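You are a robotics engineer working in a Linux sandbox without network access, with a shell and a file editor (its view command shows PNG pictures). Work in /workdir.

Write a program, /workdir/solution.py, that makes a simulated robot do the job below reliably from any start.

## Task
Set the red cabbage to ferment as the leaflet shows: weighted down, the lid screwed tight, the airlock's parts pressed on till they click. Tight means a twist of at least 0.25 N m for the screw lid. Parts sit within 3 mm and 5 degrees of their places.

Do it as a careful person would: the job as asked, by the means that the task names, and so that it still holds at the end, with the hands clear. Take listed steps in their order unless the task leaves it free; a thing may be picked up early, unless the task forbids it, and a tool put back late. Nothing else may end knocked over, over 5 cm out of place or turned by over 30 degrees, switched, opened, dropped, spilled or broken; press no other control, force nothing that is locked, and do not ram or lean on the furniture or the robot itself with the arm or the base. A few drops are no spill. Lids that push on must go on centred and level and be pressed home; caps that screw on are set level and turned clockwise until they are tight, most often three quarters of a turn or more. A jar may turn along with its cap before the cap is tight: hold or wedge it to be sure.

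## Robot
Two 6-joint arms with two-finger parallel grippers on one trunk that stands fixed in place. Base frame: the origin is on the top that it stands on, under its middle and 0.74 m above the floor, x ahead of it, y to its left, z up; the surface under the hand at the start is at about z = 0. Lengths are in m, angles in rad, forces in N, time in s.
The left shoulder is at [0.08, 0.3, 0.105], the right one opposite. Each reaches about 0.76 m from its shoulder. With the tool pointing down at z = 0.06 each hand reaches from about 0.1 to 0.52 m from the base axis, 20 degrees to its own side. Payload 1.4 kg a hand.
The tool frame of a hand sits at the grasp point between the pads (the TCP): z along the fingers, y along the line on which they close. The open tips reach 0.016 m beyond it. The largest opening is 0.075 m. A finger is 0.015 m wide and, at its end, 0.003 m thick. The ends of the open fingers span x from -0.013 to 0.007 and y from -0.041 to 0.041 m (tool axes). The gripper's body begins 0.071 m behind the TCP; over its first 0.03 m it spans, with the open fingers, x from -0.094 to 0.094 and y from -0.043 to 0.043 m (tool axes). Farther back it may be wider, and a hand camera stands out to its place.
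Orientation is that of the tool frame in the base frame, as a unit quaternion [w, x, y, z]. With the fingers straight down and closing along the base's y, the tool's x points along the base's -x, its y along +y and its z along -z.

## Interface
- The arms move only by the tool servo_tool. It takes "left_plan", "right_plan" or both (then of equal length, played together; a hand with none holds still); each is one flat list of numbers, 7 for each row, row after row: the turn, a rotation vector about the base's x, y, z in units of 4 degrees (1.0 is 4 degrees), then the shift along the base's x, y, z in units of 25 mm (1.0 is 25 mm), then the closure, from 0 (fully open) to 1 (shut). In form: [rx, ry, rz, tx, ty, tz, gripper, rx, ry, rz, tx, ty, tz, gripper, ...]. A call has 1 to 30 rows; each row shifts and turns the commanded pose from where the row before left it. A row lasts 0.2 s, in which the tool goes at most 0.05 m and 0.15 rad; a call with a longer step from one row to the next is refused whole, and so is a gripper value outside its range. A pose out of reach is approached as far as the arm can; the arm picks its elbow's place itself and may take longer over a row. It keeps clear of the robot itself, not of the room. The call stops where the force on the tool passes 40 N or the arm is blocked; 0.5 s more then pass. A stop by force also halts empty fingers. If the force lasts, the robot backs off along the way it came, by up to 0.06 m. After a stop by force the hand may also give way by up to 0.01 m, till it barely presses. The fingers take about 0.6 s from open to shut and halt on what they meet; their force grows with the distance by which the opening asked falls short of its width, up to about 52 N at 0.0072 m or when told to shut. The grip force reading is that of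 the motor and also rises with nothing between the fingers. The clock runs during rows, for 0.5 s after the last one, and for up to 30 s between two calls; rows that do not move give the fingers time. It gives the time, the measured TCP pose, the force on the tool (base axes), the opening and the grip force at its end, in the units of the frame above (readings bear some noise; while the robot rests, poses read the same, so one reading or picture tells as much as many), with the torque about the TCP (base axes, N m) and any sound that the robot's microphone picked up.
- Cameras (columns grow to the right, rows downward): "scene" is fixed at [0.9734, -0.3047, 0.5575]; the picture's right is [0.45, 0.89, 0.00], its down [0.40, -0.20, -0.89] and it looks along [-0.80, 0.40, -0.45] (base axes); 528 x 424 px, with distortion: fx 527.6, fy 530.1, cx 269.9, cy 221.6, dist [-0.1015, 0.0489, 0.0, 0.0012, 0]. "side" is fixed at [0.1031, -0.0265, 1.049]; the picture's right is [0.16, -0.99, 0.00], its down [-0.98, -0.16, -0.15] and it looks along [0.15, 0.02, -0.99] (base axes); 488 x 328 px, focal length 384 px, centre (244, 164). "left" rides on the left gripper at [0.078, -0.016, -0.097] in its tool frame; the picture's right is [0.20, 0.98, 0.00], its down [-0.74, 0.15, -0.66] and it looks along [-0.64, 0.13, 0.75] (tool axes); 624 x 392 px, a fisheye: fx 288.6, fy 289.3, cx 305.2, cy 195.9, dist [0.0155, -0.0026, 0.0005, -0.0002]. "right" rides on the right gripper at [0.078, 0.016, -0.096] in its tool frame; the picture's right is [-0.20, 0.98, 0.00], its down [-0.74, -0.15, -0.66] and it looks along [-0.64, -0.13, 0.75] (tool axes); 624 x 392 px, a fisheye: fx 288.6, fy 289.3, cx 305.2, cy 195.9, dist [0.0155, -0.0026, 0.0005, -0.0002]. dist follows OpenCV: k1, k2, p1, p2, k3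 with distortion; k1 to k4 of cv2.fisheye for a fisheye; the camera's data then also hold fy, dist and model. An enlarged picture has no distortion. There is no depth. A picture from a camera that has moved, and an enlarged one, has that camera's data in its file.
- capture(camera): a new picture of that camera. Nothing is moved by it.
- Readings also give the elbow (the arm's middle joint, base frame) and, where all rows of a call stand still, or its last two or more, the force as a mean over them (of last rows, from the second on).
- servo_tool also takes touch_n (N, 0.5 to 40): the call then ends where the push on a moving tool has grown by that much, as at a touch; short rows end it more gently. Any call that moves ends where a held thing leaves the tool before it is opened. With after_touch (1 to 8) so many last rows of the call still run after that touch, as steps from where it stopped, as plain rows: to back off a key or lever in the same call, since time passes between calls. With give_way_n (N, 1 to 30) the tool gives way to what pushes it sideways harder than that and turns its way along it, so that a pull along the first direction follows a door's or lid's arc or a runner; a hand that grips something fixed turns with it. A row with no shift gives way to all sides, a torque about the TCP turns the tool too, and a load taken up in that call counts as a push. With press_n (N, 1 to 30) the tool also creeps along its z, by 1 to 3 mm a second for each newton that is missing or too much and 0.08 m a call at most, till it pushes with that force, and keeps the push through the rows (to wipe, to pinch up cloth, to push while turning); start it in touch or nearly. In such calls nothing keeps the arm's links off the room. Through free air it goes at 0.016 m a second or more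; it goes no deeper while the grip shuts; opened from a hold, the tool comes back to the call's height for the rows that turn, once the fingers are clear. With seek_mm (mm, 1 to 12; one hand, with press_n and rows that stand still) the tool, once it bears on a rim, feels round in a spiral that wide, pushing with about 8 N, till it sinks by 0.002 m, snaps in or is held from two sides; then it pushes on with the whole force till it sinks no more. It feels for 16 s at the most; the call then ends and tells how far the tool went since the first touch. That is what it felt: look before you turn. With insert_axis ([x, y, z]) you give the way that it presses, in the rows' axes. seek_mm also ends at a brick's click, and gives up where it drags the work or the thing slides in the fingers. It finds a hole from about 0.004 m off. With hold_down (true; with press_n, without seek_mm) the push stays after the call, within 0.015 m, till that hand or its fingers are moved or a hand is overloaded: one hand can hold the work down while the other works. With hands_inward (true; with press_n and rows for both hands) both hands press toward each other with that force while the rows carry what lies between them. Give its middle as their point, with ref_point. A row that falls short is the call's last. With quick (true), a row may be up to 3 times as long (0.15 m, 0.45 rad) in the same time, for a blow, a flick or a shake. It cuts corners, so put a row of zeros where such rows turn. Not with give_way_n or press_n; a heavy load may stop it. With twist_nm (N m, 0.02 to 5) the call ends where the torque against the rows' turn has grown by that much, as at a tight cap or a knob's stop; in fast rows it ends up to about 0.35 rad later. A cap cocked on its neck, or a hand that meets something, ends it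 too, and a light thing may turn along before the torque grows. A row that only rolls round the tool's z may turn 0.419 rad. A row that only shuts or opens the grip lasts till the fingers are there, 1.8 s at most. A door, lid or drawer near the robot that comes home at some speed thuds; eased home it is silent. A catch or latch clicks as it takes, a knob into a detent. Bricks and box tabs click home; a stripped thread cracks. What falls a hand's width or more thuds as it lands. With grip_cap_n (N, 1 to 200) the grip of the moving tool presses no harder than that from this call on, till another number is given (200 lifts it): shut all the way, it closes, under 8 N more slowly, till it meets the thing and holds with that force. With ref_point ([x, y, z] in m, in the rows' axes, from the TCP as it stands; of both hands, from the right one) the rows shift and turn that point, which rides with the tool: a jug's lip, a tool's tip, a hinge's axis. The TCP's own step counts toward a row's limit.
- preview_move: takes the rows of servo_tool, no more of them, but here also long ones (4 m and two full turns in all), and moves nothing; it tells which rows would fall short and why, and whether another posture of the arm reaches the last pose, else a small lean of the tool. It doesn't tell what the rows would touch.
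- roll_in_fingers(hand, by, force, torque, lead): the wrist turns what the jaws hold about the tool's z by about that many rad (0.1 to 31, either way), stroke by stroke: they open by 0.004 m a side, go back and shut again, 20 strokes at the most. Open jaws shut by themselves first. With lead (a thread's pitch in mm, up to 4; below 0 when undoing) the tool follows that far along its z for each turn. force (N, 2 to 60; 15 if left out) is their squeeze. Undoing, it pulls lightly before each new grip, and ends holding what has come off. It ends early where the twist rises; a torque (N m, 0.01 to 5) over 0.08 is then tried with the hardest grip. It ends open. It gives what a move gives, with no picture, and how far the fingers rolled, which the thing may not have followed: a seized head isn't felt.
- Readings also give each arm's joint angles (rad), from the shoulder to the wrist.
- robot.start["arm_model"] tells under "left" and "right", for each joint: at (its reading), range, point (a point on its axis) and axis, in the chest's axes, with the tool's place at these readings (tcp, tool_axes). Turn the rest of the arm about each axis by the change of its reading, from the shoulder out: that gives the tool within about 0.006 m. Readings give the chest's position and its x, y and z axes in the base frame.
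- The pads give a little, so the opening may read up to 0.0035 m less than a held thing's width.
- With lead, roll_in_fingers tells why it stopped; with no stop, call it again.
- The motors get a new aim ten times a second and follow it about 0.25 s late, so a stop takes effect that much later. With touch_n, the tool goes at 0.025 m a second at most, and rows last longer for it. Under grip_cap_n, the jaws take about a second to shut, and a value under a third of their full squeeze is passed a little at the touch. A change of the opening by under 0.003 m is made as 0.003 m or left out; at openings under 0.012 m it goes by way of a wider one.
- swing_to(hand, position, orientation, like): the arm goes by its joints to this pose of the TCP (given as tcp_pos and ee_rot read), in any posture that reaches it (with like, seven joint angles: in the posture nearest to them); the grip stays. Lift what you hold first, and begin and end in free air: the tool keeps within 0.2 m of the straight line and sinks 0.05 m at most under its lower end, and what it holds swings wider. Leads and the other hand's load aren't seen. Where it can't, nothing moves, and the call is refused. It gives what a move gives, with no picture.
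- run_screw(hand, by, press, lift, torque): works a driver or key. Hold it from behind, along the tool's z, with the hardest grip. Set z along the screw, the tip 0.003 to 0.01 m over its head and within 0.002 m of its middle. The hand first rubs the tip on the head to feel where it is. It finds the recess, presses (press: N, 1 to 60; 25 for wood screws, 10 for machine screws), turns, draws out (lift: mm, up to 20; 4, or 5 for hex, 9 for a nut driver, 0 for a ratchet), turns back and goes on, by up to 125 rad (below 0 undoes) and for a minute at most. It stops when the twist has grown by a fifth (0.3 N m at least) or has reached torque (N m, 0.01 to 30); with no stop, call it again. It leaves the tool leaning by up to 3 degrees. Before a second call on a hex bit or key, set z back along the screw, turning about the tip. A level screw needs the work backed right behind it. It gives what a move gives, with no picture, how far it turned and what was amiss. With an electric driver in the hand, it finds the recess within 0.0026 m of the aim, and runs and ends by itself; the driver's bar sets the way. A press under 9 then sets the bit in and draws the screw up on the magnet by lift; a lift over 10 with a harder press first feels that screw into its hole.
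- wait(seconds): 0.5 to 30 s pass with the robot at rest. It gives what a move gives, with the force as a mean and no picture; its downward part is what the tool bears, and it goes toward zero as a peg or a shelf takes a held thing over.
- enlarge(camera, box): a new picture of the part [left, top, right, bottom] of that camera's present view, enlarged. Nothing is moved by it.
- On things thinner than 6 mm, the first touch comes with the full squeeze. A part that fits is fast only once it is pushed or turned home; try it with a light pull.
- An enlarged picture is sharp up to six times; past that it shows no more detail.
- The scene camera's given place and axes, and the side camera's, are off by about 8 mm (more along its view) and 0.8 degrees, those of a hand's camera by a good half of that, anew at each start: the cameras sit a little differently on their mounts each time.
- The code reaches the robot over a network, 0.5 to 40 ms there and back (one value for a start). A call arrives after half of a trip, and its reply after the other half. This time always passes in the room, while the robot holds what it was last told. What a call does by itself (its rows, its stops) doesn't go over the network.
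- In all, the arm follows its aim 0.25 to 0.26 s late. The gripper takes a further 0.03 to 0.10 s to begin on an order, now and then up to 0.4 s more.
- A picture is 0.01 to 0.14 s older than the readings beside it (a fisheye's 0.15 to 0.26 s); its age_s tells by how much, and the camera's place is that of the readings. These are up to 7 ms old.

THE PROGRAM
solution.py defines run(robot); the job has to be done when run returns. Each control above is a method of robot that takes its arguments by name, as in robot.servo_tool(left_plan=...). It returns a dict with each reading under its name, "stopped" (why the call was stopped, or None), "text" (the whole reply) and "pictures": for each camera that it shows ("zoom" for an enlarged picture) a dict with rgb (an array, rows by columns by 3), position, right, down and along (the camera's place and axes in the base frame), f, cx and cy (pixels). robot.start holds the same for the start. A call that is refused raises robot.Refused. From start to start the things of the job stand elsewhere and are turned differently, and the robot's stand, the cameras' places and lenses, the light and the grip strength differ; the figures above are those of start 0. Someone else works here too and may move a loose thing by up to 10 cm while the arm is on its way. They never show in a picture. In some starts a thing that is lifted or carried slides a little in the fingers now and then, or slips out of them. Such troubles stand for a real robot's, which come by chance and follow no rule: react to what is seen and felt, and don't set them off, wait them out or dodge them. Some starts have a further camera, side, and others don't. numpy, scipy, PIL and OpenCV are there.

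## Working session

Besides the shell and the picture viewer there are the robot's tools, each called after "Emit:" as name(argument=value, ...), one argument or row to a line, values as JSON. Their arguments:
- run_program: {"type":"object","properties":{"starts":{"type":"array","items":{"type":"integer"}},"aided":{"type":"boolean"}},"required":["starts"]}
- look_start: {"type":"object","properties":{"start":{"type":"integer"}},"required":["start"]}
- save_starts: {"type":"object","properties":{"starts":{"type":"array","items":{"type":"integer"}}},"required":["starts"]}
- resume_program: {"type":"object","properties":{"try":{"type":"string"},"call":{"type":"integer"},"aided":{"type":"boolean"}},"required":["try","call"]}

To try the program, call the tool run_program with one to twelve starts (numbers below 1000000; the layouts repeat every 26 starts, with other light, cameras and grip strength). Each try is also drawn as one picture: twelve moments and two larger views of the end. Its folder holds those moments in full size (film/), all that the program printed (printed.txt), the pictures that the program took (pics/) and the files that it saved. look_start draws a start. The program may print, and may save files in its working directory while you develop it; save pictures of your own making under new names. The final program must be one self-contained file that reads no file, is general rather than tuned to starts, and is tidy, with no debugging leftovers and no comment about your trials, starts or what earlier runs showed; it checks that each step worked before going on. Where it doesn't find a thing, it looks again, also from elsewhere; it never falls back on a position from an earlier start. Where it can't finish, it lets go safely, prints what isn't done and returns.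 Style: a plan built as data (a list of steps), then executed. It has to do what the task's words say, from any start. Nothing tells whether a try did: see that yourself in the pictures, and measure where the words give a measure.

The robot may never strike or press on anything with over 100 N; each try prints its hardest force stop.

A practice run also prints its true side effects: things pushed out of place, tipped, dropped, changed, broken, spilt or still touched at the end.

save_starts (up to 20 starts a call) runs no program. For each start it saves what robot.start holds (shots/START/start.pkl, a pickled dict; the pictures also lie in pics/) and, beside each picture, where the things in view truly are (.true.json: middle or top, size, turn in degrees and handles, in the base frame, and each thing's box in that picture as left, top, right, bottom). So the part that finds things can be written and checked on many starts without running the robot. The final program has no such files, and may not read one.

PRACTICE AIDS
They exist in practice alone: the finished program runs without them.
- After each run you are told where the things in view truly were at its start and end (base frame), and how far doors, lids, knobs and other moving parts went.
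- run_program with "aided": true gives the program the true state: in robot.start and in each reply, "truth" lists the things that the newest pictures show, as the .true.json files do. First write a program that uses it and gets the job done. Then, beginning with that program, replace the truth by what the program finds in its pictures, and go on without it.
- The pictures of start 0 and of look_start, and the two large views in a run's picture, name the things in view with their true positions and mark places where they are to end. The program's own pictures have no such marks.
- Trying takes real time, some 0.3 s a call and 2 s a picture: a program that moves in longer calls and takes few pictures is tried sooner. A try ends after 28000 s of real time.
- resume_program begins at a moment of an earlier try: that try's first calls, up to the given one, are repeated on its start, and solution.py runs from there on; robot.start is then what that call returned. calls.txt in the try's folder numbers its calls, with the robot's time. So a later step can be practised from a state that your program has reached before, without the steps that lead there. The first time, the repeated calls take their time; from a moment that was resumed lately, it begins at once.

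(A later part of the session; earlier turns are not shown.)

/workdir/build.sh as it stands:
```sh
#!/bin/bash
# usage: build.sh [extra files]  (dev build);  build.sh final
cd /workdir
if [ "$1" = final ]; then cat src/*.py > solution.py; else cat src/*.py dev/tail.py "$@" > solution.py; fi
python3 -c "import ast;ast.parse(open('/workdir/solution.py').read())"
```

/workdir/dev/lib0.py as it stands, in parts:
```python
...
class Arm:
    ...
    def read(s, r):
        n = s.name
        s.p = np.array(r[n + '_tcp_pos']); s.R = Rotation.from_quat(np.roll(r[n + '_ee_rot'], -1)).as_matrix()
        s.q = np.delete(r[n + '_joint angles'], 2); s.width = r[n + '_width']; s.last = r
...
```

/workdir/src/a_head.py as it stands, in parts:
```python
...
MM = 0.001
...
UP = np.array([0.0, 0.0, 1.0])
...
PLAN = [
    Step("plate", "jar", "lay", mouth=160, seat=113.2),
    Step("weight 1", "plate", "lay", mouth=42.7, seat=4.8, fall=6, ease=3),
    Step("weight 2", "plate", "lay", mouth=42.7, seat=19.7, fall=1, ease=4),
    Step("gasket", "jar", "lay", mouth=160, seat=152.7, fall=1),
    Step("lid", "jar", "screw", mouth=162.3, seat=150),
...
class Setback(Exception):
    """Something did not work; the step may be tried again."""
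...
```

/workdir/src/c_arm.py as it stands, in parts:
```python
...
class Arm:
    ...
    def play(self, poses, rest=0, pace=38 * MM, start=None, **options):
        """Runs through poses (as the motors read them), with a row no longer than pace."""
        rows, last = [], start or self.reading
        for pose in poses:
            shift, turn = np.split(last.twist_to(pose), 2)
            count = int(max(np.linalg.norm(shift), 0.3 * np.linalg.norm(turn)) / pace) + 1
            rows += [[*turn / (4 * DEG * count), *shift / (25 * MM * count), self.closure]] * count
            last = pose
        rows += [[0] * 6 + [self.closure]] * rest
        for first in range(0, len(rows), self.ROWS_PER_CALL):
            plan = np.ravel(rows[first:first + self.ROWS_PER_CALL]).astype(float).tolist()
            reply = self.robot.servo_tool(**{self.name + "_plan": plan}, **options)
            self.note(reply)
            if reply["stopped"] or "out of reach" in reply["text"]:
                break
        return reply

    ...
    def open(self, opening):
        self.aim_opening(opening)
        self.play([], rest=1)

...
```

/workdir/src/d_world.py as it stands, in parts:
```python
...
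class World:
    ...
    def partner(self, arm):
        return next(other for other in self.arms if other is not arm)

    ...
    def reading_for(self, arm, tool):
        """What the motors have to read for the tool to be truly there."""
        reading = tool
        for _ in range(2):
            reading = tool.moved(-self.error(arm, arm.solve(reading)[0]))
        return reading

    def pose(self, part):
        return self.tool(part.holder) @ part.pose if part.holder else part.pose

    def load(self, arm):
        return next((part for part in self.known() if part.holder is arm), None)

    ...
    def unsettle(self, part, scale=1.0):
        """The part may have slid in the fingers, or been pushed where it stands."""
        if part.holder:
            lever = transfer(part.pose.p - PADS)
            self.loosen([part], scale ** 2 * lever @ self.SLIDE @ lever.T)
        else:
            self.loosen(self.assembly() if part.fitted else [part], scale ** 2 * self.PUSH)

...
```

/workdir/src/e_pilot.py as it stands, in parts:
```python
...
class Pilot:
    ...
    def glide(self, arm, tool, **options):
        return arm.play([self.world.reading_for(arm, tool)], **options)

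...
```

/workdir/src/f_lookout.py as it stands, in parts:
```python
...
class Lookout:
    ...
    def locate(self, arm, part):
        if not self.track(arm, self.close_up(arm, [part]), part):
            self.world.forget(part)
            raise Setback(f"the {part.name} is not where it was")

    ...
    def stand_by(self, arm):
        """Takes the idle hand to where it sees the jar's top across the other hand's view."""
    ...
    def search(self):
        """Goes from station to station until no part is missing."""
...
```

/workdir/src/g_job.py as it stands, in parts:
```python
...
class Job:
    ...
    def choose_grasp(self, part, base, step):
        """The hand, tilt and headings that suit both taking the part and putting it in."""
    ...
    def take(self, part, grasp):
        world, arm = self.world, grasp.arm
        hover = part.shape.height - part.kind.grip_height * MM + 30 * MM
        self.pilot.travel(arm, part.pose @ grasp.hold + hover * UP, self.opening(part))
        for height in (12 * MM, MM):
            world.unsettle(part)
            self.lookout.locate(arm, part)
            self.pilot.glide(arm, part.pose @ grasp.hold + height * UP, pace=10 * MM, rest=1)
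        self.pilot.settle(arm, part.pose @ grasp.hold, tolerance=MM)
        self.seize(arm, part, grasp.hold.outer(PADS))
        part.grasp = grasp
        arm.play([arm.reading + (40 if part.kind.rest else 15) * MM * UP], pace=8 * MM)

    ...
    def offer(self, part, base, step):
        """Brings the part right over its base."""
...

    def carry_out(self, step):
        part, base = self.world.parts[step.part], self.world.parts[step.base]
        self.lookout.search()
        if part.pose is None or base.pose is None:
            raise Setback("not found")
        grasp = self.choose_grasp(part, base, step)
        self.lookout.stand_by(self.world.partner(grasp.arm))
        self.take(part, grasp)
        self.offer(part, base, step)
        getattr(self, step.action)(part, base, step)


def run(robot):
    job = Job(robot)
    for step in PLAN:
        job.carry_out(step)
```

```bash
cd /workdir && cat src/d_world.py src/e_pilot.py src/f_lookout.py; cat lg.sh pv.py
```

```text
# ---------------------------------------------------------------- where things truly are

class Part:
    def __init__(self, name):
        self.name = name
        self.kind = KINDS[name.split()[0]]
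        self.shape = Revolved(self.kind)
        self.pose = None      # in the holder's tool frame while held; None until found
        self.holder = None
        self.grasp = None
        self.fitted = name == "jar"   # it belongs to the assembly


class World:
    """A Kalman filter over the arms' errors, the cameras' mounts and the parts' poses."""
    PLAY = spread(1.2 * MM, 1.2 * MM, 0.3 * DEG, 0.3 * DEG)   # what no model of an arm tells
    SLIDE = np.diag([1.5 * MM, 0.5 * MM, 1.5 * MM, 1.5 * DEG, 3 * DEG, 1.5 * DEG]) ** 2
    PUSH = spread(2.5 * MM, 0.2 * MM)
    LEAST_SUPPORT = 0.33
    CLEAR_SUPPORT = 0.42
    SIGHT = 0.48   # farther off, the parts are too small to be told apart

    def __init__(self, arms):
        self.arms = arms
        self.parts = {name: Part(name) for name in ["jar"] + [step.part for step in PLAN]}
        blocks = {name: np.zeros(6) for name in self.parts}
        for arm in arms:
            blocks[arm.name, "errors"] = np.ones(arm.error_modes(arm.joints).shape[1])
            blocks[arm.name, "mount"] = np.diag(spread(4.5 * MM, 5 * MM, 0.4 * DEG, 0.4 * DEG))
            blocks[arm.name, "play"] = np.diag(self.PLAY)
        ends = np.cumsum([len(block) for block in blocks.values()])
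        self.at = {key: slice(end - len(blocks[key]), end) for key, end in zip(blocks, ends)}
        self.covariance = np.diag(np.concatenate(list(blocks.values())))
        self.state = np.zeros(ends[-1])
        self.last_joints = {arm.name: arm.joints for arm in arms}
        self.sockets = {}        # places of the block, known from the parts that stood in it
        self.surroundings = []   # the room around the board, where other things may stand
        self.stack = {}          # the assembly's poses on the jar while the jar is missing

    def partner(self, arm):
        return next(other for other in self.arms if other is not arm)

    def error(self, arm, joints):
        modelled = arm.error_modes(joints) @ self.state[self.at[arm.name, "errors"]]
        return modelled + self.memory(arm, joints) * self.state[self.at[arm.name, "play"]]

    def memory(self, arm, joints):
        """How much of the play that was last seen still holds in another posture."""
        return np.exp(-np.linalg.norm(joints - self.last_joints[arm.name]) / 0.8)

    def tool(self, arm):
        return arm.reading.moved(self.error(arm, arm.joints))

    def camera(self, arm):
        return self.tool(arm) @ arm.mount.moved(self.state[self.at[arm.name, "mount"]], np.zeros(3))

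    def reading_for(self, arm, tool):
        """What the motors have to read for the tool to be truly there."""
        reading = tool
        for _ in range(2):
            reading = tool.moved(-self.error(arm, arm.solve(reading)[0]))
        return reading

    def pose(self, part):
        return self.tool(part.holder) @ part.pose if part.holder else part.pose

    def load(self, arm):
        return next((part for part in self.known() if part.holder is arm), None)

    def known(self):
        return [part for part in self.parts.values() if part.pose is not None]

    def missing(self):
        return [part for part in self.parts.values() if part.pose is None and part not in self.stack]

    def assembly(self):
        return [part for part in self.known() if part.fitted]

    def put(self, part, pose, covariance, holder=None, base=None):
        """Starts a part's estimate anew; on a base it shares that base's uncertainty."""
        part.pose, part.holder = pose, holder
        own, P = self.at[part.name], self.covariance
        P[own] = P[self.at[base.name]] if base else 0
        P[:, own] = P[:, self.at[base.name]] if base else 0
        P[own, own] += covariance

    def forget(self, part):
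        """A part is no longer where it was. The assembly goes missing as a whole."""
        jar = self.parts["jar"]
        lost = self.assembly() if part.fitted else [part]
        self.stack.update({p: p.pose + -jar.pose.p for p in lost if p.fitted and p is not jar})
        for each in lost:
            each.pose = each.holder = None

    def welcome(self, part):
        """Takes in a part that was just found, with all that its place tells."""
        if part.kind.rest:
            self.sockets[part] = part.pose.p
        if part.name == "jar":
            while self.stack:
                rider, pose = self.stack.popitem()
                self.put(rider, pose + part.pose.p, spread(0.5 * MM, 0.5 * MM), base=part)
            x, y, _ = part.pose.p
            self.surroundings = self.surroundings or [
                (x + 3.16, y, 3, 0.06), (x + 3.19, y, 3, 0.13), (x + 3.22, y, 3, 0.27),
                (x, y - 3.43, 3, 0.12)]

    def loosen(self, parts, covariance):
        """The parts may have moved together."""
        for a in parts:
            for b in parts:
                self.covariance[self.at[a.name], self.at[b.name]] += covariance

    def unsettle(self, part, scale=1.0):
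        """The part may have slid in the fingers, or been pushed where it stands."""
        if part.holder:
            lever = transfer(part.pose.p - PADS)
            self.loosen([part], scale ** 2 * lever @ self.SLIDE @ lever.T)
        else:
            self.loosen(self.assembly() if part.fitted else [part], scale ** 2 * self.PUSH)

    def strain(self, arm):
        """The arm bears on something, and bends in a way that its motors do not read."""
        play = self.at[arm.name, "play"]
        self.covariance[play, play] += 3 * self.PLAY

    def photograph(self, arm, points):
        for each in self.arms:
            kept, play = 0.9 * self.memory(each, each.joints), self.at[each.name, "play"]
            self.state[play] *= kept
            self.covariance[play] *= kept
            self.covariance[:, play] *= kept
            self.covariance[play, play] += (1 - kept ** 2) * self.PLAY
            self.last_joints[each.name] = each.joints
        return arm.photograph(self.camera(arm).inner(points))

    def tool_rows(self, arm, pivot):
        rows = np.zeros((6, len(self.state)))
        lever = transfer(pivot - arm.reading.p)
        rows[:, self.at[arm.name, "errors"]] = lever @ arm.error_modes(arm.joints)
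        rows[:, self.at[arm.name, "play"]] = lever
        return rows

    def screens(self, arm, but):
        """All that may hide a part from the arm's camera, in that camera's frame."""
        things = [(part.shape, self.pose(part)) for part in self.known() if part is not but]
        things += [(Fingers(each.opening), self.tool(each)) for each in self.arms]
        back = self.camera(arm).inverse()
        return [(shape, back @ pose) for shape, pose in things if back.outer(pose.p)[2] > 0]

    def compare(self, arm, view, part):
        """Fits a part in a view. Gives the match and what ties it to the filter's state."""
        pose, camera, tool = self.pose(part), self.camera(arm), self.tool(arm)
        rows = -self.tool_rows(arm, pose.p)
        rows[:, self.at[arm.name, "mount"]] = -transfer(pose.p - tool.p, tool.R)
        rows[:, self.at[part.name]] = np.eye(6)
        if part.holder:
            rows += self.tool_rows(part.holder, pose.p)
            rows[:, self.at[part.name]] = transfer(np.zeros(3), self.tool(part.holder).R)
        rows = transfer(np.zeros(3), camera.R.T) @ rows
        seen = camera.inverse() @ pose
        bias = spread(0.2 * MM, 0.2 * MM, *[0.2 * MM / part.shape.size + 0.1 * DEG] * 2)
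        bias[:3, :3] += np.outer(seen.p, seen.p) * (0.15 * MM / part.shape.radius) ** 2
        from_middle = transfer(-seen.axis * part.shape.height / 2)
        doubt = rows @ self.covariance @ rows.T + from_middle @ bias @ from_middle.T
        return view.match(part.shape, seen, doubt, self.screens(arm, part)), rows, doubt

    def absorb(self, match, rows, doubt):
        link = self.covariance @ rows.T
        self.state += link @ np.linalg.solve(doubt, match.twist)
        gain = match.information @ np.linalg.inv(np.eye(6) + doubt @ match.information)
        self.covariance -= link @ ((gain + gain.T) / 2) @ link.T
        for part in self.parts.values():
            if part.pose is not None:
                part.pose = part.pose.moved(self.state[self.at[part.name]])
            self.state[self.at[part.name]] = 0

    def observe(self, arm, view, part, least=LEAST_SUPPORT):
        match, rows, doubt = self.compare(arm, view, part)
        surprise = match.twist @ np.linalg.solve(doubt, match.twist)
        if match.support < least * part.kind.plain or surprise > 50:
            return False
        self.absorb(match, rows, doubt)
        return True

    def in_plain_view(self, arm, view, part):
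        seen = self.camera(arm).inverse() @ self.pose(part)
        points = surround(seen, part.shape.radius, 0.5 * part.shape.height, part.shape.height)
        visible = view.shows(points) & (np.linalg.norm(points, axis=1) < self.SIGHT)
        for screen, place in self.screens(arm, part):
            visible &= ~screen.hides(place.inner(points), place.inverse().p)
        return visible.mean() > 0.55

    def observe_fingers(self, arm, view):
        """Learns how the camera sits on its mount from where it sees its own fingers."""
        seen = self.camera(arm).inverse() @ self.tool(arm)
        rows = np.zeros((6, len(self.state)))
        rows[:, self.at[arm.name, "mount"]] = -transfer(np.zeros(3), seen.R)
        doubt = rows @ self.covariance @ rows.T + spread(0.2 * MM, 0.3 * MM, 0.2 * DEG, 0.2 * DEG)
        match = view.match(Fingers(arm.opening), seen, doubt)
        if match.support > 0.55:
            self.absorb(match, rows, doubt)
            return True
        return False

    def candidates(self, arm, view, part, posture):
        """Places in the view where the part may rest in this posture, the likeliest first."""
        tile, pitch = 40 * MM, 2.5 * MM
        back, shape = self.camera(arm).inverse(), part.shape
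        fingers = [(Fingers(arm.opening), back @ self.tool(arm))]
        ticks = np.arange(-tile / 2, tile / 2, pitch)
        shifts = np.array([(x, y, 0) for x in ticks for y in ticks])
        inside = interior(shape)
        found = []
        for x in np.arange(0.06, 0.62, tile):
            for y in np.arange(-0.44, 0.45, tile):
                pose = posture + [x, y, 0]
                seen = back @ pose
                middle = seen.outer(shape.height / 2 * UP)
                if not view.shows(middle) or np.linalg.norm(middle) > self.SIGHT:
                    continue
                moves = (shifts @ back.R.T)[:, None]
                fit = self.is_free(part, pose.outer(shape.height / 2 * UP) + shifts)
                if part.kind.hue:
                    fit &= view.has_hue(seen.outer(inside) + moves, part.kind.hue).mean(axis=1) > 0.4
                if not fit.any():
                    continue
                points, normals = view.outline(shape, seen, fingers)
                if len(points) >= view.FEWEST_POINTS:
                    scores = view.rough_support(view.project(points + moves[fit]), normals, 2)
                    found.append((scores.max(), pose + shifts[fit][scores.argmax()]))
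        return sorted(found, key=lambda item: -item[0])

    def is_free(self, part, places):
        free = np.ones(len(places), bool)
        for other in self.known():
            if other is not part and not other.holder:
                gap = np.linalg.norm((places - other.pose.p)[:, :2], axis=1)
                free &= gap > 0.8 * max(other.shape.radius, part.shape.radius)
        return free

    def discover(self, arm, view, part):
        """Looks for a part all over a view."""
        posture = Pose((BOARD_TOP + part.kind.rest * MM) * UP)
        doubt_at_rest = spread(3 * MM, 0.4 * MM)
        trials = []
        for _, pose in self.candidates(arm, view, part, posture)[:3]:
            self.put(part, pose, doubt_at_rest)
            if self.in_plain_view(arm, view, part):
                trials.append((self.compare(arm, view, part)[0].support, pose))
        support, pose = max(trials, key=lambda trial: trial[0], default=(0, None))
        part.pose = None
        return pose if support > 0.4 * part.kind.plain else None


def interior(shape):
    """Points that lie well inside a shape's solid."""
    ring = (shape.solid[:, 0].min() + shape.solid[:, 0].max()) / 2
    return np.array([(ring * np.cos(a), ring * np.sin(a), share * shape.solid[:, 1].max())
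                     for a in np.arange(8) * np.pi / 4 for share in (0.7, 0.9)])


def surround(pose, radius, low, high):
    """Points around a stretch of a pose's z axis."""
    return pose.outer([(radius * np.cos(a), radius * np.sin(a), z)
                       for a in np.arange(12) * np.pi / 6 for z in (low, high)])


# ---------------------------------------------------------------- moving among the things

class Pilot:
    """Takes the tools to true poses, clear of all that is known."""
    ROOM = 25 * MM   # a gap that is wide enough not to matter

    def __init__(self, world):
        self.world = world

    def columns(self, but=()):
        """What stands in the way, as upright cylinders (x, y, radius, top)."""
        rows = [(0, 0, 2.0, BOARD_TOP), (0, 0, 0.06, 2.0)]
        rows += [(*arm.foot[:2], 0.055, 0.14) for arm in self.world.arms]
        rows += [(*place[:2], 33 * MM, BLOCK_TOP) for place in self.world.sockets.values()]
        rows += self.world.surroundings
        for part in self.world.known():
            if not part.holder and part not in but:
                lean = np.hypot(*part.pose.axis[:2])
                for radius, height in part.shape.shoulders:
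                    x, y, z = part.pose.outer(height * UP)
                    rows.append((x, y, radius, z + radius * lean))
        return np.array(rows)

    def body(self, arm, joints, opening):
        """The arm as groups of spheres: fingers, hand, forearm and what it carries."""
        links = arm.links(joints)
        tool = links[-1].moved(self.world.error(arm, joints))
        groups = [*arm.spheres(tool, opening), beads(links[2].p, links[4].p, 0.045)]
        if part := self.world.load(arm):
            rims = surround(tool @ part.pose, part.shape.radius, 0, part.shape.height)
            groups.append(np.c_[rims, np.zeros(len(rims))])
        return groups, beads(links[1].p, links[2].p, 0.04)

    def gaps(self, arm, postures, opening, but=()):
        """For each posture, the gap between each group of spheres and each obstacle."""
        columns = self.columns(but)
        other = self.world.partner(arm)
        groups, upper_arm = self.body(other, other.joints, other.opening)
        partner = np.vstack([*groups, upper_arm])
        table = []
        for joints in postures:
            groups, upper_arm = self.body(arm, joints, opening)
            row = [sphere_gap(groups[1], upper_arm)]
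            for spheres in groups:
                aside = np.linalg.norm(spheres[:, None, :2] - columns[:, :2], axis=2) - columns[:, 2]
                above = spheres[:, 2:3] - columns[:, 3]
                away = np.where((aside > 0) & (above > 0), np.hypot(aside, above),
                                np.maximum(aside, above))
                row += [*(away - spheres[:, 3:]).min(axis=0), sphere_gap(spheres, partner)]
            table.append(row)
        return np.array(table)

    def awkwardness(self, arm, tools, opening=FULL_OPENING, but=()):
        """A cost for these tool poses: infinite where they are out of reach or would collide."""
        postures, rooms = zip(*(arm.solve(self.world.reading_for(arm, tool)) for tool in tools))
        if min(rooms) < 0:
            return np.inf
        gaps = self.gaps(arm, postures, opening, but).min(axis=0)
        if gaps.min() < -2 * MM:
            return np.inf
        return (np.maximum(0, 1 - gaps / self.ROOM) ** 2).sum() + max(0, 1 - min(rooms) / 0.2) ** 2

    def route(self, arm, goal, opening):
        """Postures that lead to the goal, no higher over the things than is needed."""
        ends = [arm.within_limits(arm.solve(pose)[0]) for pose in (arm.reading, goal)]
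        needed = np.minimum(self.gaps(arm, ends, opening).min(axis=0) - MM, self.ROOM)
        routes = []
        for height in max(arm.reading.p[2], goal.p[2]) + np.arange(0, 0.34, 0.03):
            rise, fall = (arm.ascent(joints, min(height, 0.38)) for joints in ends)
            count = int(np.abs(fall[-1] - rise[-1]).max() / 0.07) + 2
            route = rise[:-1] + list(np.linspace(rise[-1], fall[-1], count)) + fall[-2::-1]
            routes.append(((self.gaps(arm, route, opening) - needed).min(), route))
            if routes[-1][0] >= 0:
                break
        spare, route = max(routes, key=lambda item: item[0])
        if spare < -0.7 * self.ROOM:
            raise Setback("no free way for the hand")
        return route

    def travel(self, arm, tool, opening=None):
        route = self.route(arm, self.world.reading_for(arm, tool), opening or arm.opening)
        if opening:
            arm.aim_opening(opening)
        arm.play([arm.links(joints)[-1] for joints in route[1:]], rest=2)
        if np.linalg.norm(arm.reading.p - arm.links(route[-1])[-1].p) > 30 * MM:
            raise Setback("the hand did not get there")

    def glide(self, arm, tool, **options):
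        return arm.play([self.world.reading_for(arm, tool)], **options)

    def settle(self, arm, tool, point=PADS, tolerance=0.7 * MM):
        """Works against the joints' friction until a point of the tool is where it should be."""
        for turn in range(6):
            now = self.world.tool(arm)
            place = now.outer(point)
            twist = np.r_[tool.outer(point) - place, now.twist_to(tool)[3:]]
            miss = np.linalg.norm(twist[:3] * [1, 1, 0.6])
            if miss > 4 * MM or np.linalg.norm(twist[3:]) > (1 + 0.3 * turn) * DEG:
                arm.play([arm.reading.moved(twist, place)], rest=1, pace=8 * MM)
            elif miss > tolerance:
                arm.nudge(twist[:3], place - now.p)
            else:
                return


def beads(a, b, radius):
    return np.c_[np.linspace(a, b, 7), np.full(7, radius)]


def sphere_gap(some, others):
    between = np.linalg.norm(some[:, None, :3] - others[:, :3], axis=2)
    return (between - some[:, 3:] - others[:, 3]).min()


def cheapest(cost, middle, stride, count):
    """The least cost, and its angle, among angles around a preferred one."""
    turns = stride * np.arange(-count, count + 1)
    return min((cost(middle + turn) + 0.2 * turn ** 2, middle + turn) for turn in turns)


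# ---------------------------------------------------------------- looking

class Lookout:
    """Decides which pictures to take, and from where."""
    # x, y toward the arm's own side, z, tilt and roll in degrees
    STATIONS = [(0.22, 0.26, 0.21, 20, 35), (0.22, 0.32, 0.20, 20, 100), (0.26, 0.13, 0.23, 18, 70),
                (0.27, 0.15, 0.23, 18, -100), (0.22, 0.32, 0.20, 20, -70), (0.36, 0.28, 0.20, 18, 20)]
    WIDE = np.array([(-0.68, 0, 1), (0.68, 0, 1), (0, -0.8, 1), (0, 0.25, 1)])

    def __init__(self, world, pilot):
        self.world, self.pilot = world, pilot

    def close_up(self, arm, parts):
        points = [surround(self.world.pose(part), part.shape.radius + 16 * MM, -10 * MM,
                           part.shape.height + 10 * MM) for part in parts]
        return self.world.photograph(arm, np.vstack(points))

    def track(self, arm, view, part):
        """Sees a part in a view, also if it has slid or been pushed a little."""
        if self.world.observe(arm, view, part):
            return True
        before = self.world.covariance.copy()
        self.world.unsettle(part, 4)
        if self.world.observe(arm, view, part, World.CLEAR_SUPPORT):
            return True
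        self.world.covariance = before
        return False

    def locate(self, arm, part):
        if not self.track(arm, self.close_up(arm, [part]), part):
            self.world.forget(part)
            raise Setback(f"the {part.name} is not where it was")

    def watch(self, arms, part, base):
        """Looks at a part and its base with each of these hands. Gives those that were seen."""
        seen = set()
        for arm in arms:
            view = self.close_up(arm, [part, base])
            order = [part, base] if part.holder is arm else [base, part]
            seen |= {each for each in order if self.track(arm, view, each)}
        return seen

    def scan(self, arm):
        """Takes a wide picture, and looks in it for the parts that are missing."""
        world = self.world
        view = world.photograph(arm, world.camera(arm).outer(self.WIDE))
        world.observe_fingers(arm, view)
        for part in world.known():
            if world.in_plain_view(arm, view, part):
                world.observe(arm, view, part)
        for part in sorted(world.missing(), key=lambda p: (not p.kind.hue, -p.shape.radius)):
            pose = world.discover(arm, view, part)
            if pose:
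                world.put(part, pose, spread(4 * MM, 0.4 * MM))
                if world.observe(arm, self.close_up(arm, [part]), part, World.CLEAR_SUPPORT):
                    world.welcome(part)
                else:
                    part.pose = None

    def station(self, arm, number):
        x, y, z, tilt, roll = self.STATIONS[number]
        place = np.array([x, y * arm.side, z])
        roll = rot([0, 0, arm.side * roll * DEG])
        return Pose(place, attitude(arm.heading(place), tilt * DEG) @ roll)

    def stand_by(self, arm):
        """Takes the idle hand to where it sees the jar's top across the other hand's view."""
        jar = self.world.parts["jar"].pose.p

        def post(heading):
            place = jar + [-0.19 * np.cos(heading), -0.19 * np.sin(heading), 0.23]
            outward = rot(10 * DEG * np.cross(unit(place - arm.foot - place[2] * UP), UP))
            return Pose(place, outward @ attitude(heading, 24 * DEG))

        def cost(heading):
            return self.pilot.awkwardness(arm, [post(heading)])

        tool = post(cheapest(cost, arm.heading(jar) - arm.side * 10 * DEG, 10 * DEG, 5)[1])
        if np.linalg.norm(self.world.tool(arm).twist_to(tool) * np.repeat([1, 0.2], 3)) > 45 * MM:
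            self.pilot.travel(arm, tool, FULL_OPENING)

    def search(self):
        """Goes from station to station until no part is missing."""
        for number in range(len(self.STATIONS)):
            for arm in self.world.arms:
                if not self.world.missing():
                    return
                station = self.station(arm, number)
                if not self.world.load(arm) and self.pilot.awkwardness(arm, [station]) < 3:
                    self.pilot.travel(arm, station, FULL_OPENING)
                    self.scan(arm)


#!/bin/bash
# lg.sh run from to [grep]
awk -v a=$2 -v b=$3 '{ if (match($0,/[#@][0-9]+/)) n=substr($0,RSTART+1,RLENGTH-1)+0; if (n>=a && n<=b) print }' /workdir/runs/$1/printed.txt | grep -E "${4:-.}" | sed 's/  */ /g; s/\[ /[/g; s/ \]/]/g; s/truetilt/tt/' | cut -c1-${W:-260}
import sys,pickle; from mont import mont
run,cols,w=sys.argv[1:4]
mont([pickle.load(open(f'/workdir/runs/{run}/pic_%03d.pkl'%int(n),'rb'))[3]['rgb'][::-1,::-1,::-1] if n[0]!='o' else f'/workdir/runs/{run}/ov_%03d.jpg'%int(n[1:]) for n in sys.argv[4:]],int(cols),int(w))
```

View /workdir/start0/pics/000_scene.png

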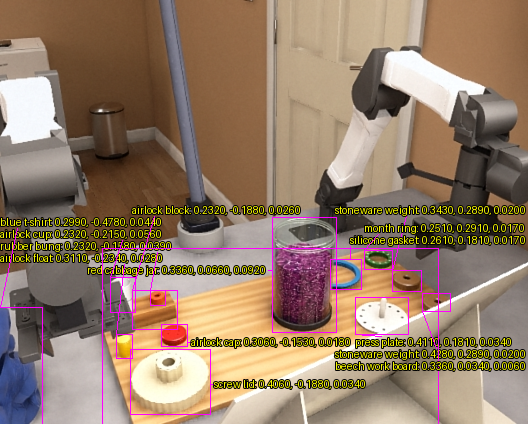

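Emit:
run_program(
  starts=[0],
  aided=true,
)

```text
start 0: the program ran to its end; ended at 41 s after 29 calls; force stops 7, the hardest at 44 N; side effects: kraut plate is still touched; picture: runs/012_start0/film.png
truly, at the start (base frame, m): red cabbage jar middle [0.336, 0.066, 0.092], turned -90.0 degrees; press plate middle [0.411, 0.181, 0.034], turned -90.0 degrees; stoneware weight middle [0.428, 0.289, 0.02], turned -90.0 degrees; stoneware weight middle [0.343, 0.289, 0.02], turned -90.0 degrees; silicone gasket middle [0.261, 0.181, 0.017], turned -90.0 degrees; month ring middle [0.251, 0.291, 0.017], turned -90.0 degrees; airlock float middle [0.311, -0.234, 0.028], turned -90.0 degrees; screw lid middle [0.406, -0.188, 0.034], turned -90.0 degrees; rubber bung middle [0.232, -0.158, 0.039], turned -90.0 degrees; airlock cup middle [0.232, -0.215, 0.056], turned -90.0 degrees; airlock cap middle [0.306, -0.153, 0.018], turned -90.0 degrees; blue t-shirt middle [0.299, -0.478, 0.044], its own corners (two of the hem, then the upper outer ends) [[0.308, -0.572, 0.003], [0.281, -0.468, 0.002], [0.428, -0.559, 0.012], [0.24, -0.547, 0.001]], the middle of its top edge [0.332, -0.368, 0.005], 12% lying open; airlock block middle [0.232, -0.188, 0.026], turned -90.0 degrees; beech work board middle [0.336, 0.034, 0.006], turned -90.0 degrees; folded blue t-shirt middle [0.617, -0.461, 0.009], turned -1.0 degrees; folded blue t-shirt middle [0.622, -0.478, 0.029], turned 1.0 degrees
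truly, at the end (base frame, m): red cabbage jar middle [0.336, 0.066, 0.092], turned -90.0 degrees; press plate middle [0.411, 0.144, 0.033], turned -89.0 degrees; stoneware weight middle [0.428, 0.289, 0.02], turned -90.0 degrees; stoneware weight middle [0.343, 0.289, 0.02], turned -90.0 degrees; silicone gasket middle [0.261, 0.181, 0.017], turned -90.0 degrees; month ring middle [0.251, 0.291, 0.017], turned -90.0 degrees; airlock float middle [0.311, -0.234, 0.028], turned -90.0 degrees; screw lid middle [0.406, -0.188, 0.034], turned -90.0 degrees; rubber bung middle [0.232, -0.158, 0.039], turned -90.0 degrees; airlock cup middle [0.232, -0.215, 0.056], turned -90.0 degrees; airlock cap middle [0.306, -0.153, 0.018], turned -90.0 degrees; beech work board middle [0.336, 0.034, 0.006], turned -90.0 degrees; airlock block middle [0.232, -0.188, 0.026], turned -90.0 degrees; cabbage leaflet middle [0.629, -0.003, 0.133], turned -83.0 degrees; blue t-shirt middle [0.299, -0.478, 0.044], its own corners (two of the hem, then the upper outer ends) [[0.308, -0.572, 0.003], [0.281, -0.468, 0.002], [0.428, -0.559, 0.012], [0.24, -0.547, 0.001]], the middle of its top edge [0.332, -0.368, 0.005], 12% lying open
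------------------------------------------------------------------------------------------------------------------------------------------------------------------------------------------------------------------------------------------------------------------------------------------------------------------------------------------------------------------------------------------------------------------------------------------------------------------------------------------------------------------------------------------------------------------------------------------------------------------------------------------------------------------------------------------------------------------------------------------------------------------------------------------------------------------------------------------------------------------------------------------------------------------------------------------------------------------------------------------------------------------------------------------------------------------------------------------------------------------------------------------------------------------------------------------------------------------------------------------------------------------------------------------------------------------------------------------------------------------------------------------------------------------------------------------------------------------------------------------------------------------------------------------------------------------------------------------------------------------------------------------------------------------------------------------------------------------------------------------------------------------------------------------------------------------------------------------------------------------------------------------------------------------------------------------------------------------------------------------------------------------------------------------------------------------------------------------------------------------------------------------------------------------------------------------------------------------------------------------------------------------------------------------------------------------------------------------------------------------------------------------------------------------------------------------------------------------------------------------------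---------------------------------------------------------------------------------------------------
```

```bash
cd /workdir && ./lg.sh 012_start0 0 40 | tail -80
```

```text
== carry_out after #0 plate cpu 0
 #1 t5/3 l n22 d[-179.1 -36.8 89.1] r[12. -21.2 -47.3] -> [218. 258.9 209.6] w75.1/0 F[1.2 0.5 2.8] T[-0.05, 0.1, 0.07] 
 @2 fingers True [1. 0.3 -6.2]
 @3 l jar ok s0.51 x2 tw[-0.3 3.5 -6.7][-1.3 -0.4 1.2] at[346. 60.8 12.] lean[0. 0.] err[10. -5.2 -0.] tt 0 yaw -90.0
 @4 l gasket ok s0.89 x12 tw[-3. -3.4 -10.7][-0.5 1. 0.4] at[274.6 176.2 12.2] lean[0. 0.] err[13.6 -4.8 -0.] tt 0 yaw -90.0
 @5 l ring ok s0.73 x1 tw[-1.7 0.9 -2.1][-0.2 0.4 0.2] at[266.7 286.8 12.1] lean[0. 0.] err[15.7 -4.2 -0.2] tt 0 yaw -90.0
 @6 l bung MISS s0.17 x32 tw[3.3 15.4 14.3][-0.8 0.2 -1.9] at[310. 117.5 26.] lean[0. 0.] err[78. 275.5 0.] tt 0 yaw -90.0
 @7 l plate ok s0.91 x4 tw[-4.1 3.8 0.9][-0.5 -0.2 0.6] at[424.7 177. 12.1] lean[0. 0.] err[13.7 -4. -0.5] tt 0 yaw -90.0
 @8 l weight 1 ok s0.91 x0 tw[0.2 0. -0.3][0. 0.1 0.2] at[357.5 285.2 12.] lean[0. 0.] err[14.5 -3.8 -0.7] tt 0 yaw -90.0
 @9 l weight 2 ok s0.90 x0 tw[-0.1 0.6 -0.1][-0.1 0.1 0.2] at[442.6 284.8 12.] lean[0. 0.] err[14.6 -4.2 -0.7] tt 0 yaw -90.0
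 #10 t14/23 r n22 d[-179.1 36.9 79.2] r[-12.1 -21.3 47.3] -> [218. -258.1 209.4] w75.1/0 F[1.7 -1.2 2.7] T[0.06, 0.09, -0.03] 
 @11 fingers True [0.3 1.1 0.2]
 @12 r cap ok s0.78 x1 tw[-1.4 -0.4 -0.1][0.4 0.1 -2.] at[309.8 -159. 12.] lean[0. 0.] err[3.8 -6. -0.1] tt 0 yaw -90.0
 @13 r bung ok s0.82 x1 tw[-0.4 -2.6 -4.7][-0.3 0.3 -0.5] at[237.8 -161.5 26.] lean[0. 0.] err[5.8 -3.5 -0.] tt 0 yaw -90.0
 @14 r float ok s0.87 x1 tw[3.1 -0.7 -3.4][0.2 -0.4 0.1] at[317.7 -239. 12.] lean[0. 0.] err[6.7 -5. -0.5] tt 0 yaw -90.0
 @15 r lid ok s0.73 x0 tw[0.7 0.7 0.8][0.2 0.2 -0.3] at[412.9 -194.4 12.] lean[0. 0.] err[6.9 -6.4 -0.1] tt 0 yaw -90.0
 @16 r cup ok s0.62 x0 tw[0. 1.2 -0.7][0.1 -0. -0.] at[237.8 -219.5 19.] lean[0. 0.] err[5.8 -4.5 -0.5] tt 0 yaw -90.0
== choose_grasp after #16 plate cpu 7
 grasp left tilt 20 spin -19
 #17 t20/39 r n9 d[39.7 152.9 34.3] r[16. -5.1 17.7] -> [258.3 -110.7 243.4] w75.1/0 F[-1.5 -2.6 -2.2] T[-0.12, -0.01, 0.03] 
== take after #17 plate cpu 8
 #18 t24/43 l n18 d[197.3 -84.7 -105.7] r[-10.9 1. 27.2] -> [415.1 176.7 104.9] w31.9/0 F[1.2 -1. 2.2] T[0.06, 0.08, -0.01] 
 @19 l plate ok s0.88 x39 tw[-18.4 -17.9 -16.8][-0.6 0.7 -0.6] at[414.7 173.1 12.1] lean[0. 0.] err[26.7 12.1 -0.5] tt 0 yaw -89.0
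 #20 t26/47 l n7 d[-27. -16.8 -41.5] r[-1.7 -0.1 1.3] -> [393.9 165.2 73.2] w31.3/0 F[-1.9 5.6 23.1] T[-0.25, 0.34, -0.21] 
 @21 l plate ok s0.90 x7 tw[-6.2 -2.1 -0.7][-0. -0. 0.1] at[412.7 168. 12.1] lean[0. 0.] err[23.7 9. 0.4] tt 0 yaw -89.0
 #22 t28/52 l n4 d[-8.4 -10.8 -21.5] r[-0.9 1.9 0.4] -> [403.5 153.6 74.7] w31.6/0 F[-5.2 3. 14.] T[-0.19, 0.16, 0.02] stopped in row 4 (left hand): the force on the tool passed its limit at 43 N (the readings are from after the stop); the commanded pose is no
 #23 t29/55 l n5 d[-18.2 0.5 -23.4] r[0.6 5.4 -0.6] -> [403.6 152.4 74.5] w31.6/0 F[-5.7 2.8 15.6] T[-0.18, 0.23, -0.05] stopped in row 5 (left hand): the force on the tool passed its limit at 43 N (the readings are from after the stop); the commanded pose is 
 #24 t31/58 l n5 d[-18.4 1.8 -23.2] r[0.9 5.8 -0.6] -> [404. 151.8 74.7] w31.6/0 F[-4. 2.8 18.] T[-0.18, 0.26, -0.07] stopped in row 5 (left hand): the force on the tool passed its limit at 42 N (the readings are from after the stop); the commanded pose is now
 #25 t32/61 l n5 d[-18.7 2.3 -23.4] r[1. 5.9 -0.4] -> [404.7 151.4 74.3] w31.6/0 F[-4.3 3.8 17.9] T[-0.21, 0.28, -0.05] stopped in row 5 (left hand): the force on the tool passed its limit at 44 N (the readings are from after the stop); the commanded pose is n
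 #26 t34/65 l n6 d[-19.5 2.6 -23.1] r[1.4 6. -0.4] -> [405.4 150.5 74.5] w31.6/0 F[-4. 2.9 18.] T[-0.18, 0.27, -0.08] stopped in row 6 (left hand): the force on the tool passed its limit at 40 N (the readings are from after the stop); the commanded pose is now
 #27 t36/69 l n6 d[-20.2 3.5 -23.3] r[1.2 6.1 -0.4] -> [406. 150.1 74.6] w31.6/0 F[-4.9 3.1 17.1] T[-0.14, 0.25, -0.07] stopped in row 6 (left hand): the force on the tool passed its limit at 40 N (the readings are from after the stop); the commanded pose is n
 #28 t38/73 l n6 d[-20.8 3.9 -23.3] r[1.4 6.4 -0.4] -> [406.8 149.2 74.7] w31.6/0 F[-5.2 3.5 16.8] T[-0.15, 0.24, -0.08] stopped in row 6 (left hand): the force on the tool passed its limit at 40 N (the readings are from after the stop); the commanded pose is 
 #29 t40/78 l n2 d[0. 0. 0.] r[0. 0. 0.] -> [412.1 143. 75.3] w0.0/0 F[-1.5 -0.7 13.8] T[-0.02, 0.16, -0.01] {'grip_cap_n': 30} ['stops so far: 7, the hardest at 44 N']
!! SETBACK in take the plate is not between the fingers
!! SETBACK in carry_out the plate is not between the fingers
ment(job, spy)
 ~~~~~~~~~~^^^^^^^^^^
 File "solution.py", line 1377, in experiment
 if not job.world.parts[step.part].fitted: job.carry_out(step)
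 ~~~~~~~~~~~~~^^^^^^
 File "solution.py", line 1363, in g
 try: r = f(*a, **k)
 ~^^^^^^^^^
 File "solution.py", line 1280, in carry_out
 self.take(part, grasp)
 ~~~~~~~~~^^^^^^^^^^^^^
 File "solution.py", line 1363, in g
 try: r = f(*a, **k)
 ~^^^^^^^^^
 File "solution.py", line 1166, in take
 self.seize(arm, part, grasp.hold.outer(PADS))
 ~~~~~~~~~~^^^^^^^^^^^^^^^^^^^^^^^^^^^^^^^^^^^
 File "solution.py", line 1176, in seize
 self.check_held(part)
 ~~~~~~~~~~~~~~~^^^^^^
 File "solution.py", line 1181, in check_held
 raise Setback(f"the {part.name} is not between the fingers")
<run_path>.Setback: the plate is not between the fingers
--------------------------------------------------------------------------------------------------------------------------------------------------------------------------------------------------------------------------------------------------------------------
```

View /workdir/runs/012_start0/film.png

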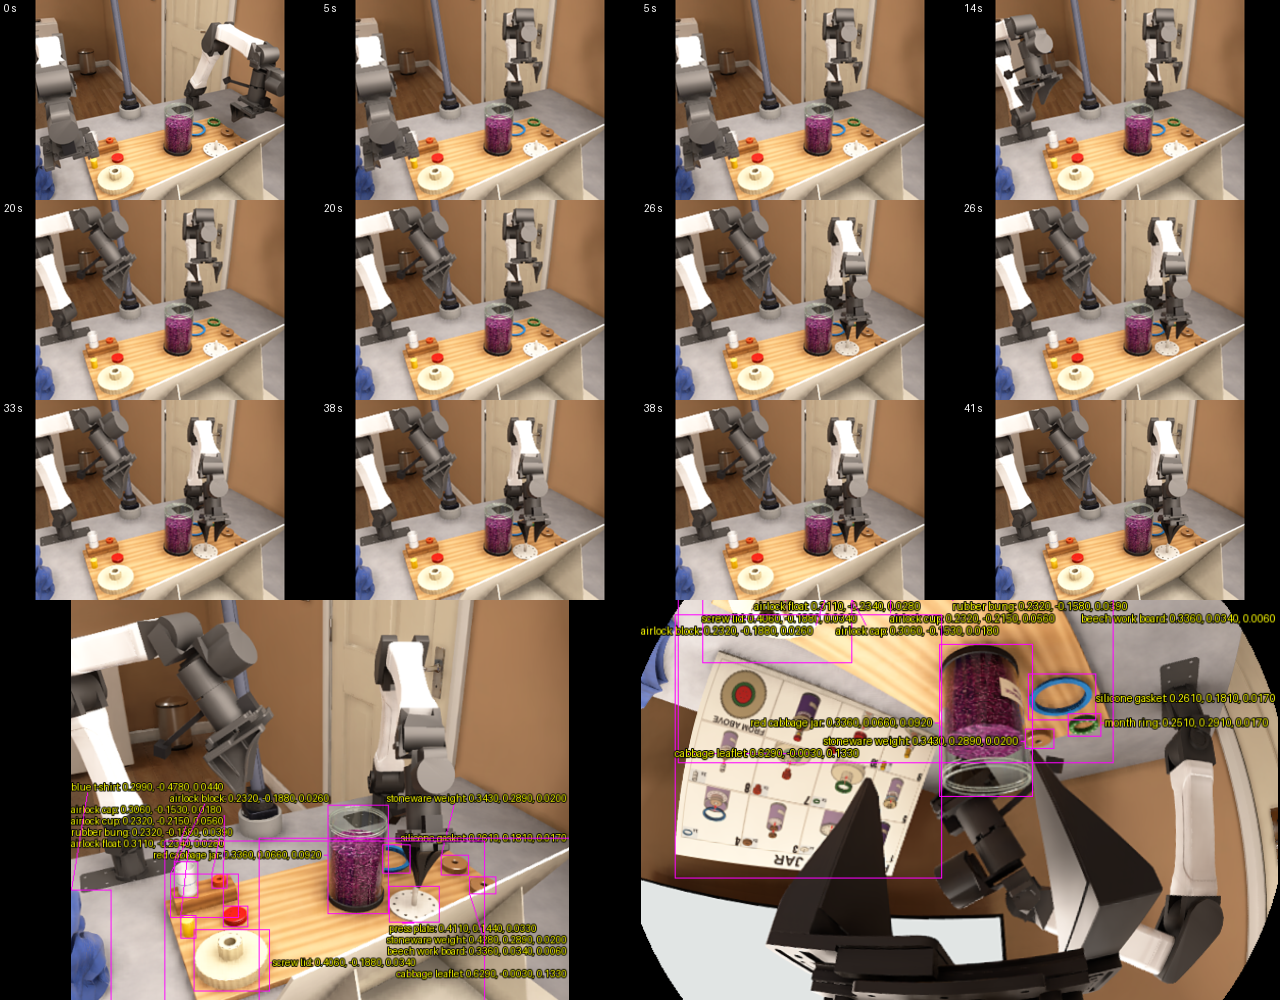

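```bash
cd /workdir && python3 - <<'EOF'
import re
def sub(f, a, b):
    s = open(f).read(); assert s.count(a) == 1, (f, a, s.count(a)); open(f, 'w').write(s.replace(a, b))
sub('src/d_world.py', "or surprise > 50:", "or surprise > 20:")
sub('src/f_lookout.py', "self.world.unsettle(part, 4)", "self.world.unsettle(part, 4 if part.holder else 7)")
sub('src/c_arm.py', """            if reply["stopped"] or "out of reach" in reply["text"]:
                break""", """            if "force on the tool" in (reply["stopped"] or ""):
                raise Setback(f"the {self.name} hand ran into something")
            if reply["stopped"] or "out of reach" in reply["text"]:
                break""")
sub('src/e_pilot.py', """    def glide(self, arm, tool, **options):
        return arm.play([self.world.reading_for(arm, tool)], **options)""", """    def glide(self, arm, *tools, **options):
        return arm.play([self.world.reading_for(arm, tool) for tool in tools], **options)""")
sub('src/g_job.py', """        for height in (12 * MM, MM):
            world.unsettle(part)
            self.lookout.locate(arm, part)
            self.pilot.glide(arm, part.pose @ grasp.hold + height * UP, pace=10 * MM, rest=1)
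""", """        for heights in ((hover, 12 * MM), (12 * MM, MM)):
            expected = part.pose.p
            world.unsettle(part)
            self.lookout.locate(arm, part)
            if np.linalg.norm(part.pose.p - expected) > 12 * MM:
                raise Setback(f"the {part.name} has been moved")
            tools = [part.pose @ grasp.hold + height * UP for height in heights]
            self.pilot.glide(arm, *tools, pace=10 * MM, rest=1)
""")
s = open('src/g_job.py').read()
s = s[:s.index("    def carry_out")] + '''    def carry_out(self, step):
        part, base = self.world.parts[step.part], self.world.parts[step.base]
        self.lookout.search()
        if part.pose is None or base.pose is None:
            raise Setback("not found")
        if not part.holder:
            grasp = self.choose_grasp(part, base, step)
            self.lookout.stand_by(self.world.partner(grasp.arm))
            self.take(part, grasp)
        self.offer(part, base, step)
        getattr(self, step.action)(part, base, step)

    def work(self, plan):
        for step in plan:
            for _ in range(3):
                if self.world.parts[step.part].fitted:
                    break
                try:
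                    self.carry_out(step)
                except Setback as trouble:
                    print(trouble)
            if not self.world.parts[step.part].fitted:
                return


def run(robot):
    Job(robot).work(PLAN)
'''
open('src/g_job.py', 'w').write(s)
EOF
./build.sh; ls -la --time-style=full-iso runs | head -20; for d in runs/00[1-7]*; do echo $d; ls -lt --time-style=full-iso $d | sed -n '2p;$p' | cut -c30-; done; python3 - <<'EOF'
import pickle
c = pickle.load(open('/workdir/runs/012_start0/calls.pkl','rb'))
print(c[21][3]['text']); print(c[21][3].keys())
EOF
```

```text
total 64
drwxr-xr-x 16 agent agent 4096 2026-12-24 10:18:55.591306138 +0000 .
drwxr-xr-x  8 agent agent 4096 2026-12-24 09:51:07.775245181 +0000 ..
drwxr-xr-x  4 agent agent 4096 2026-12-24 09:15:01.707166013 +0000 003_start1
drwxr-xr-x  4 agent agent 4096 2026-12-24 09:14:56.779165832 +0000 003_start5
drwxr-xr-x  4 agent agent 4096 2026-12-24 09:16:58.855170294 +0000 004_start8
drwxr-xr-x  4 agent agent 4096 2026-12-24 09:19:13.503175216 +0000 005_start2
drwxr-xr-x  4 agent agent 4096 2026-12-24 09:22:34.511182562 +0000 006_start0
drwxr-xr-x  4 agent agent 4096 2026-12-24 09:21:32.583180299 +0000 006_start19
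drwxr-xr-x  4 agent agent 4096 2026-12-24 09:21:45.427180768 +0000 006_start5
drwxr-xr-x  4 agent agent 4096 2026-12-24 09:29:15.503197218 +0000 007_start13
drwxr-xr-x  4 agent agent 4096 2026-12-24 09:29:14.875197195 +0000 007_start5
drwxr-xr-x  4 agent agent 4096 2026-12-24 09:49:43.655242106 +0000 008_start0
drwxr-xr-x  4 agent agent 4096 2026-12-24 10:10:23.951287438 +0000 009_start0
drwxr-xr-x  4 agent agent 4096 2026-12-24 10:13:53.115295083 +0000 010_start0
drwxr-xr-x  4 agent agent 4096 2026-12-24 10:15:55.943299572 +0000 011_start0
drwxr-xr-x  4 agent agent 4096 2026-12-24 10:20:49.923310317 +0000 012_start0
runs/003_start1
96 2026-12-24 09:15:01.703166012 +0000 film
93 1970-01-01 00:00:00.000000000 +0000 film.png
runs/003_start5
96 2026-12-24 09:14:56.771165832 +0000 film
64 1970-01-01 00:00:00.000000000 +0000 film.png
runs/004_start8
096 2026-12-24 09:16:58.847170294 +0000 film
447 1970-01-01 00:00:00.000000000 +0000 film.png
runs/005_start2
096 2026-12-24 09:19:13.491175215 +0000 film
460 1970-01-01 00:00:00.000000000 +0000 film.png
runs/006_start0
4096 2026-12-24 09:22:34.503182562 +0000 film
1395 1970-01-01 00:00:00.000000000 +0000 film.png
runs/006_start19
4096 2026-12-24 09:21:32.575180299 +0000 film
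8836 1970-01-01 00:00:00.000000000 +0000 film.png
runs/006_start5
4096 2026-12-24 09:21:45.419180768 +0000 film
8330 1970-01-01 00:00:00.000000000 +0000 film.png
runs/007_start13
4096 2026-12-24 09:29:15.487197218 +0000 film
9570 1970-01-01 00:00:00.000000000 +0000 film.png
runs/007_start5
4096 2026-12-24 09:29:14.859197195 +0000 film
9834 1970-01-01 00:00:00.000000000 +0000 film.png
clock: 27.7
left_tcp_pos: [0.4035, 0.1536, 0.0747]
left_ee_rot: [0.235, 0.153, 0.96, -0.024]
left_wrist_force: [-5.2, 3.0, 14.0]
left_torque: [-0.19, 0.16, 0.02]
left_width: 0.0316
left_finger_force: 0.1
left_joint angles: [0.426, 0.143, 0.0, 1.899, 0.628, 1.646, 0.093]
left_elbow: [0.1131, 0.2761, 0.366]
right_tcp_pos: [0.2588, -0.1102, 0.2436]
right_ee_rot: [0.265, -0.511, 0.812, 0.1]
right_wrist_force: [-0.3, -1.1, -0.2]
right_torque: [0.01, -0.01, -0.01]
right_width: 0.0751
right_finger_force: 0.2
right_joint angles: [0.761, -0.258, 0.0, 1.623, 1.208, 1.484, -0.337]
right_elbow: [0.025, -0.333, 0.3602]
left joints allow a turn about the tool's z of: [2.269, -1.92]
chest position: [-0.0001, -0.0001, 0.105]
chest axes: [[1.0, 0.0, 0.0002], [0.0, 1.0, 0.0001], [-0.0002, -0.0001, 1.0]]
stops so far: 1, the hardest at 43 N
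stopped in row 4 (left hand): the force on the tool passed its limit at 43 N (the readings are from after the stop); the commanded pose is now the measured one
dict_keys(['stopped', 'text', 'clock', 'left_tcp_pos', 'left_ee_rot', 'left_wrist_force', 'left_torque', 'left_width', 'left_finger_force', 'left_joint angles', 'left_elbow', 'right_tcp_pos', 'right_ee_rot', 'right_wrist_force', 'right_torque', 'right_width', 'right_finger_force', 'right_joint angles', 'right_elbow', "left joints allow a turn about the tool's z of", 'chest position', 'chest axes', 'stops so far', 'stopped in row 4 (left hand)', 'truth'])
```

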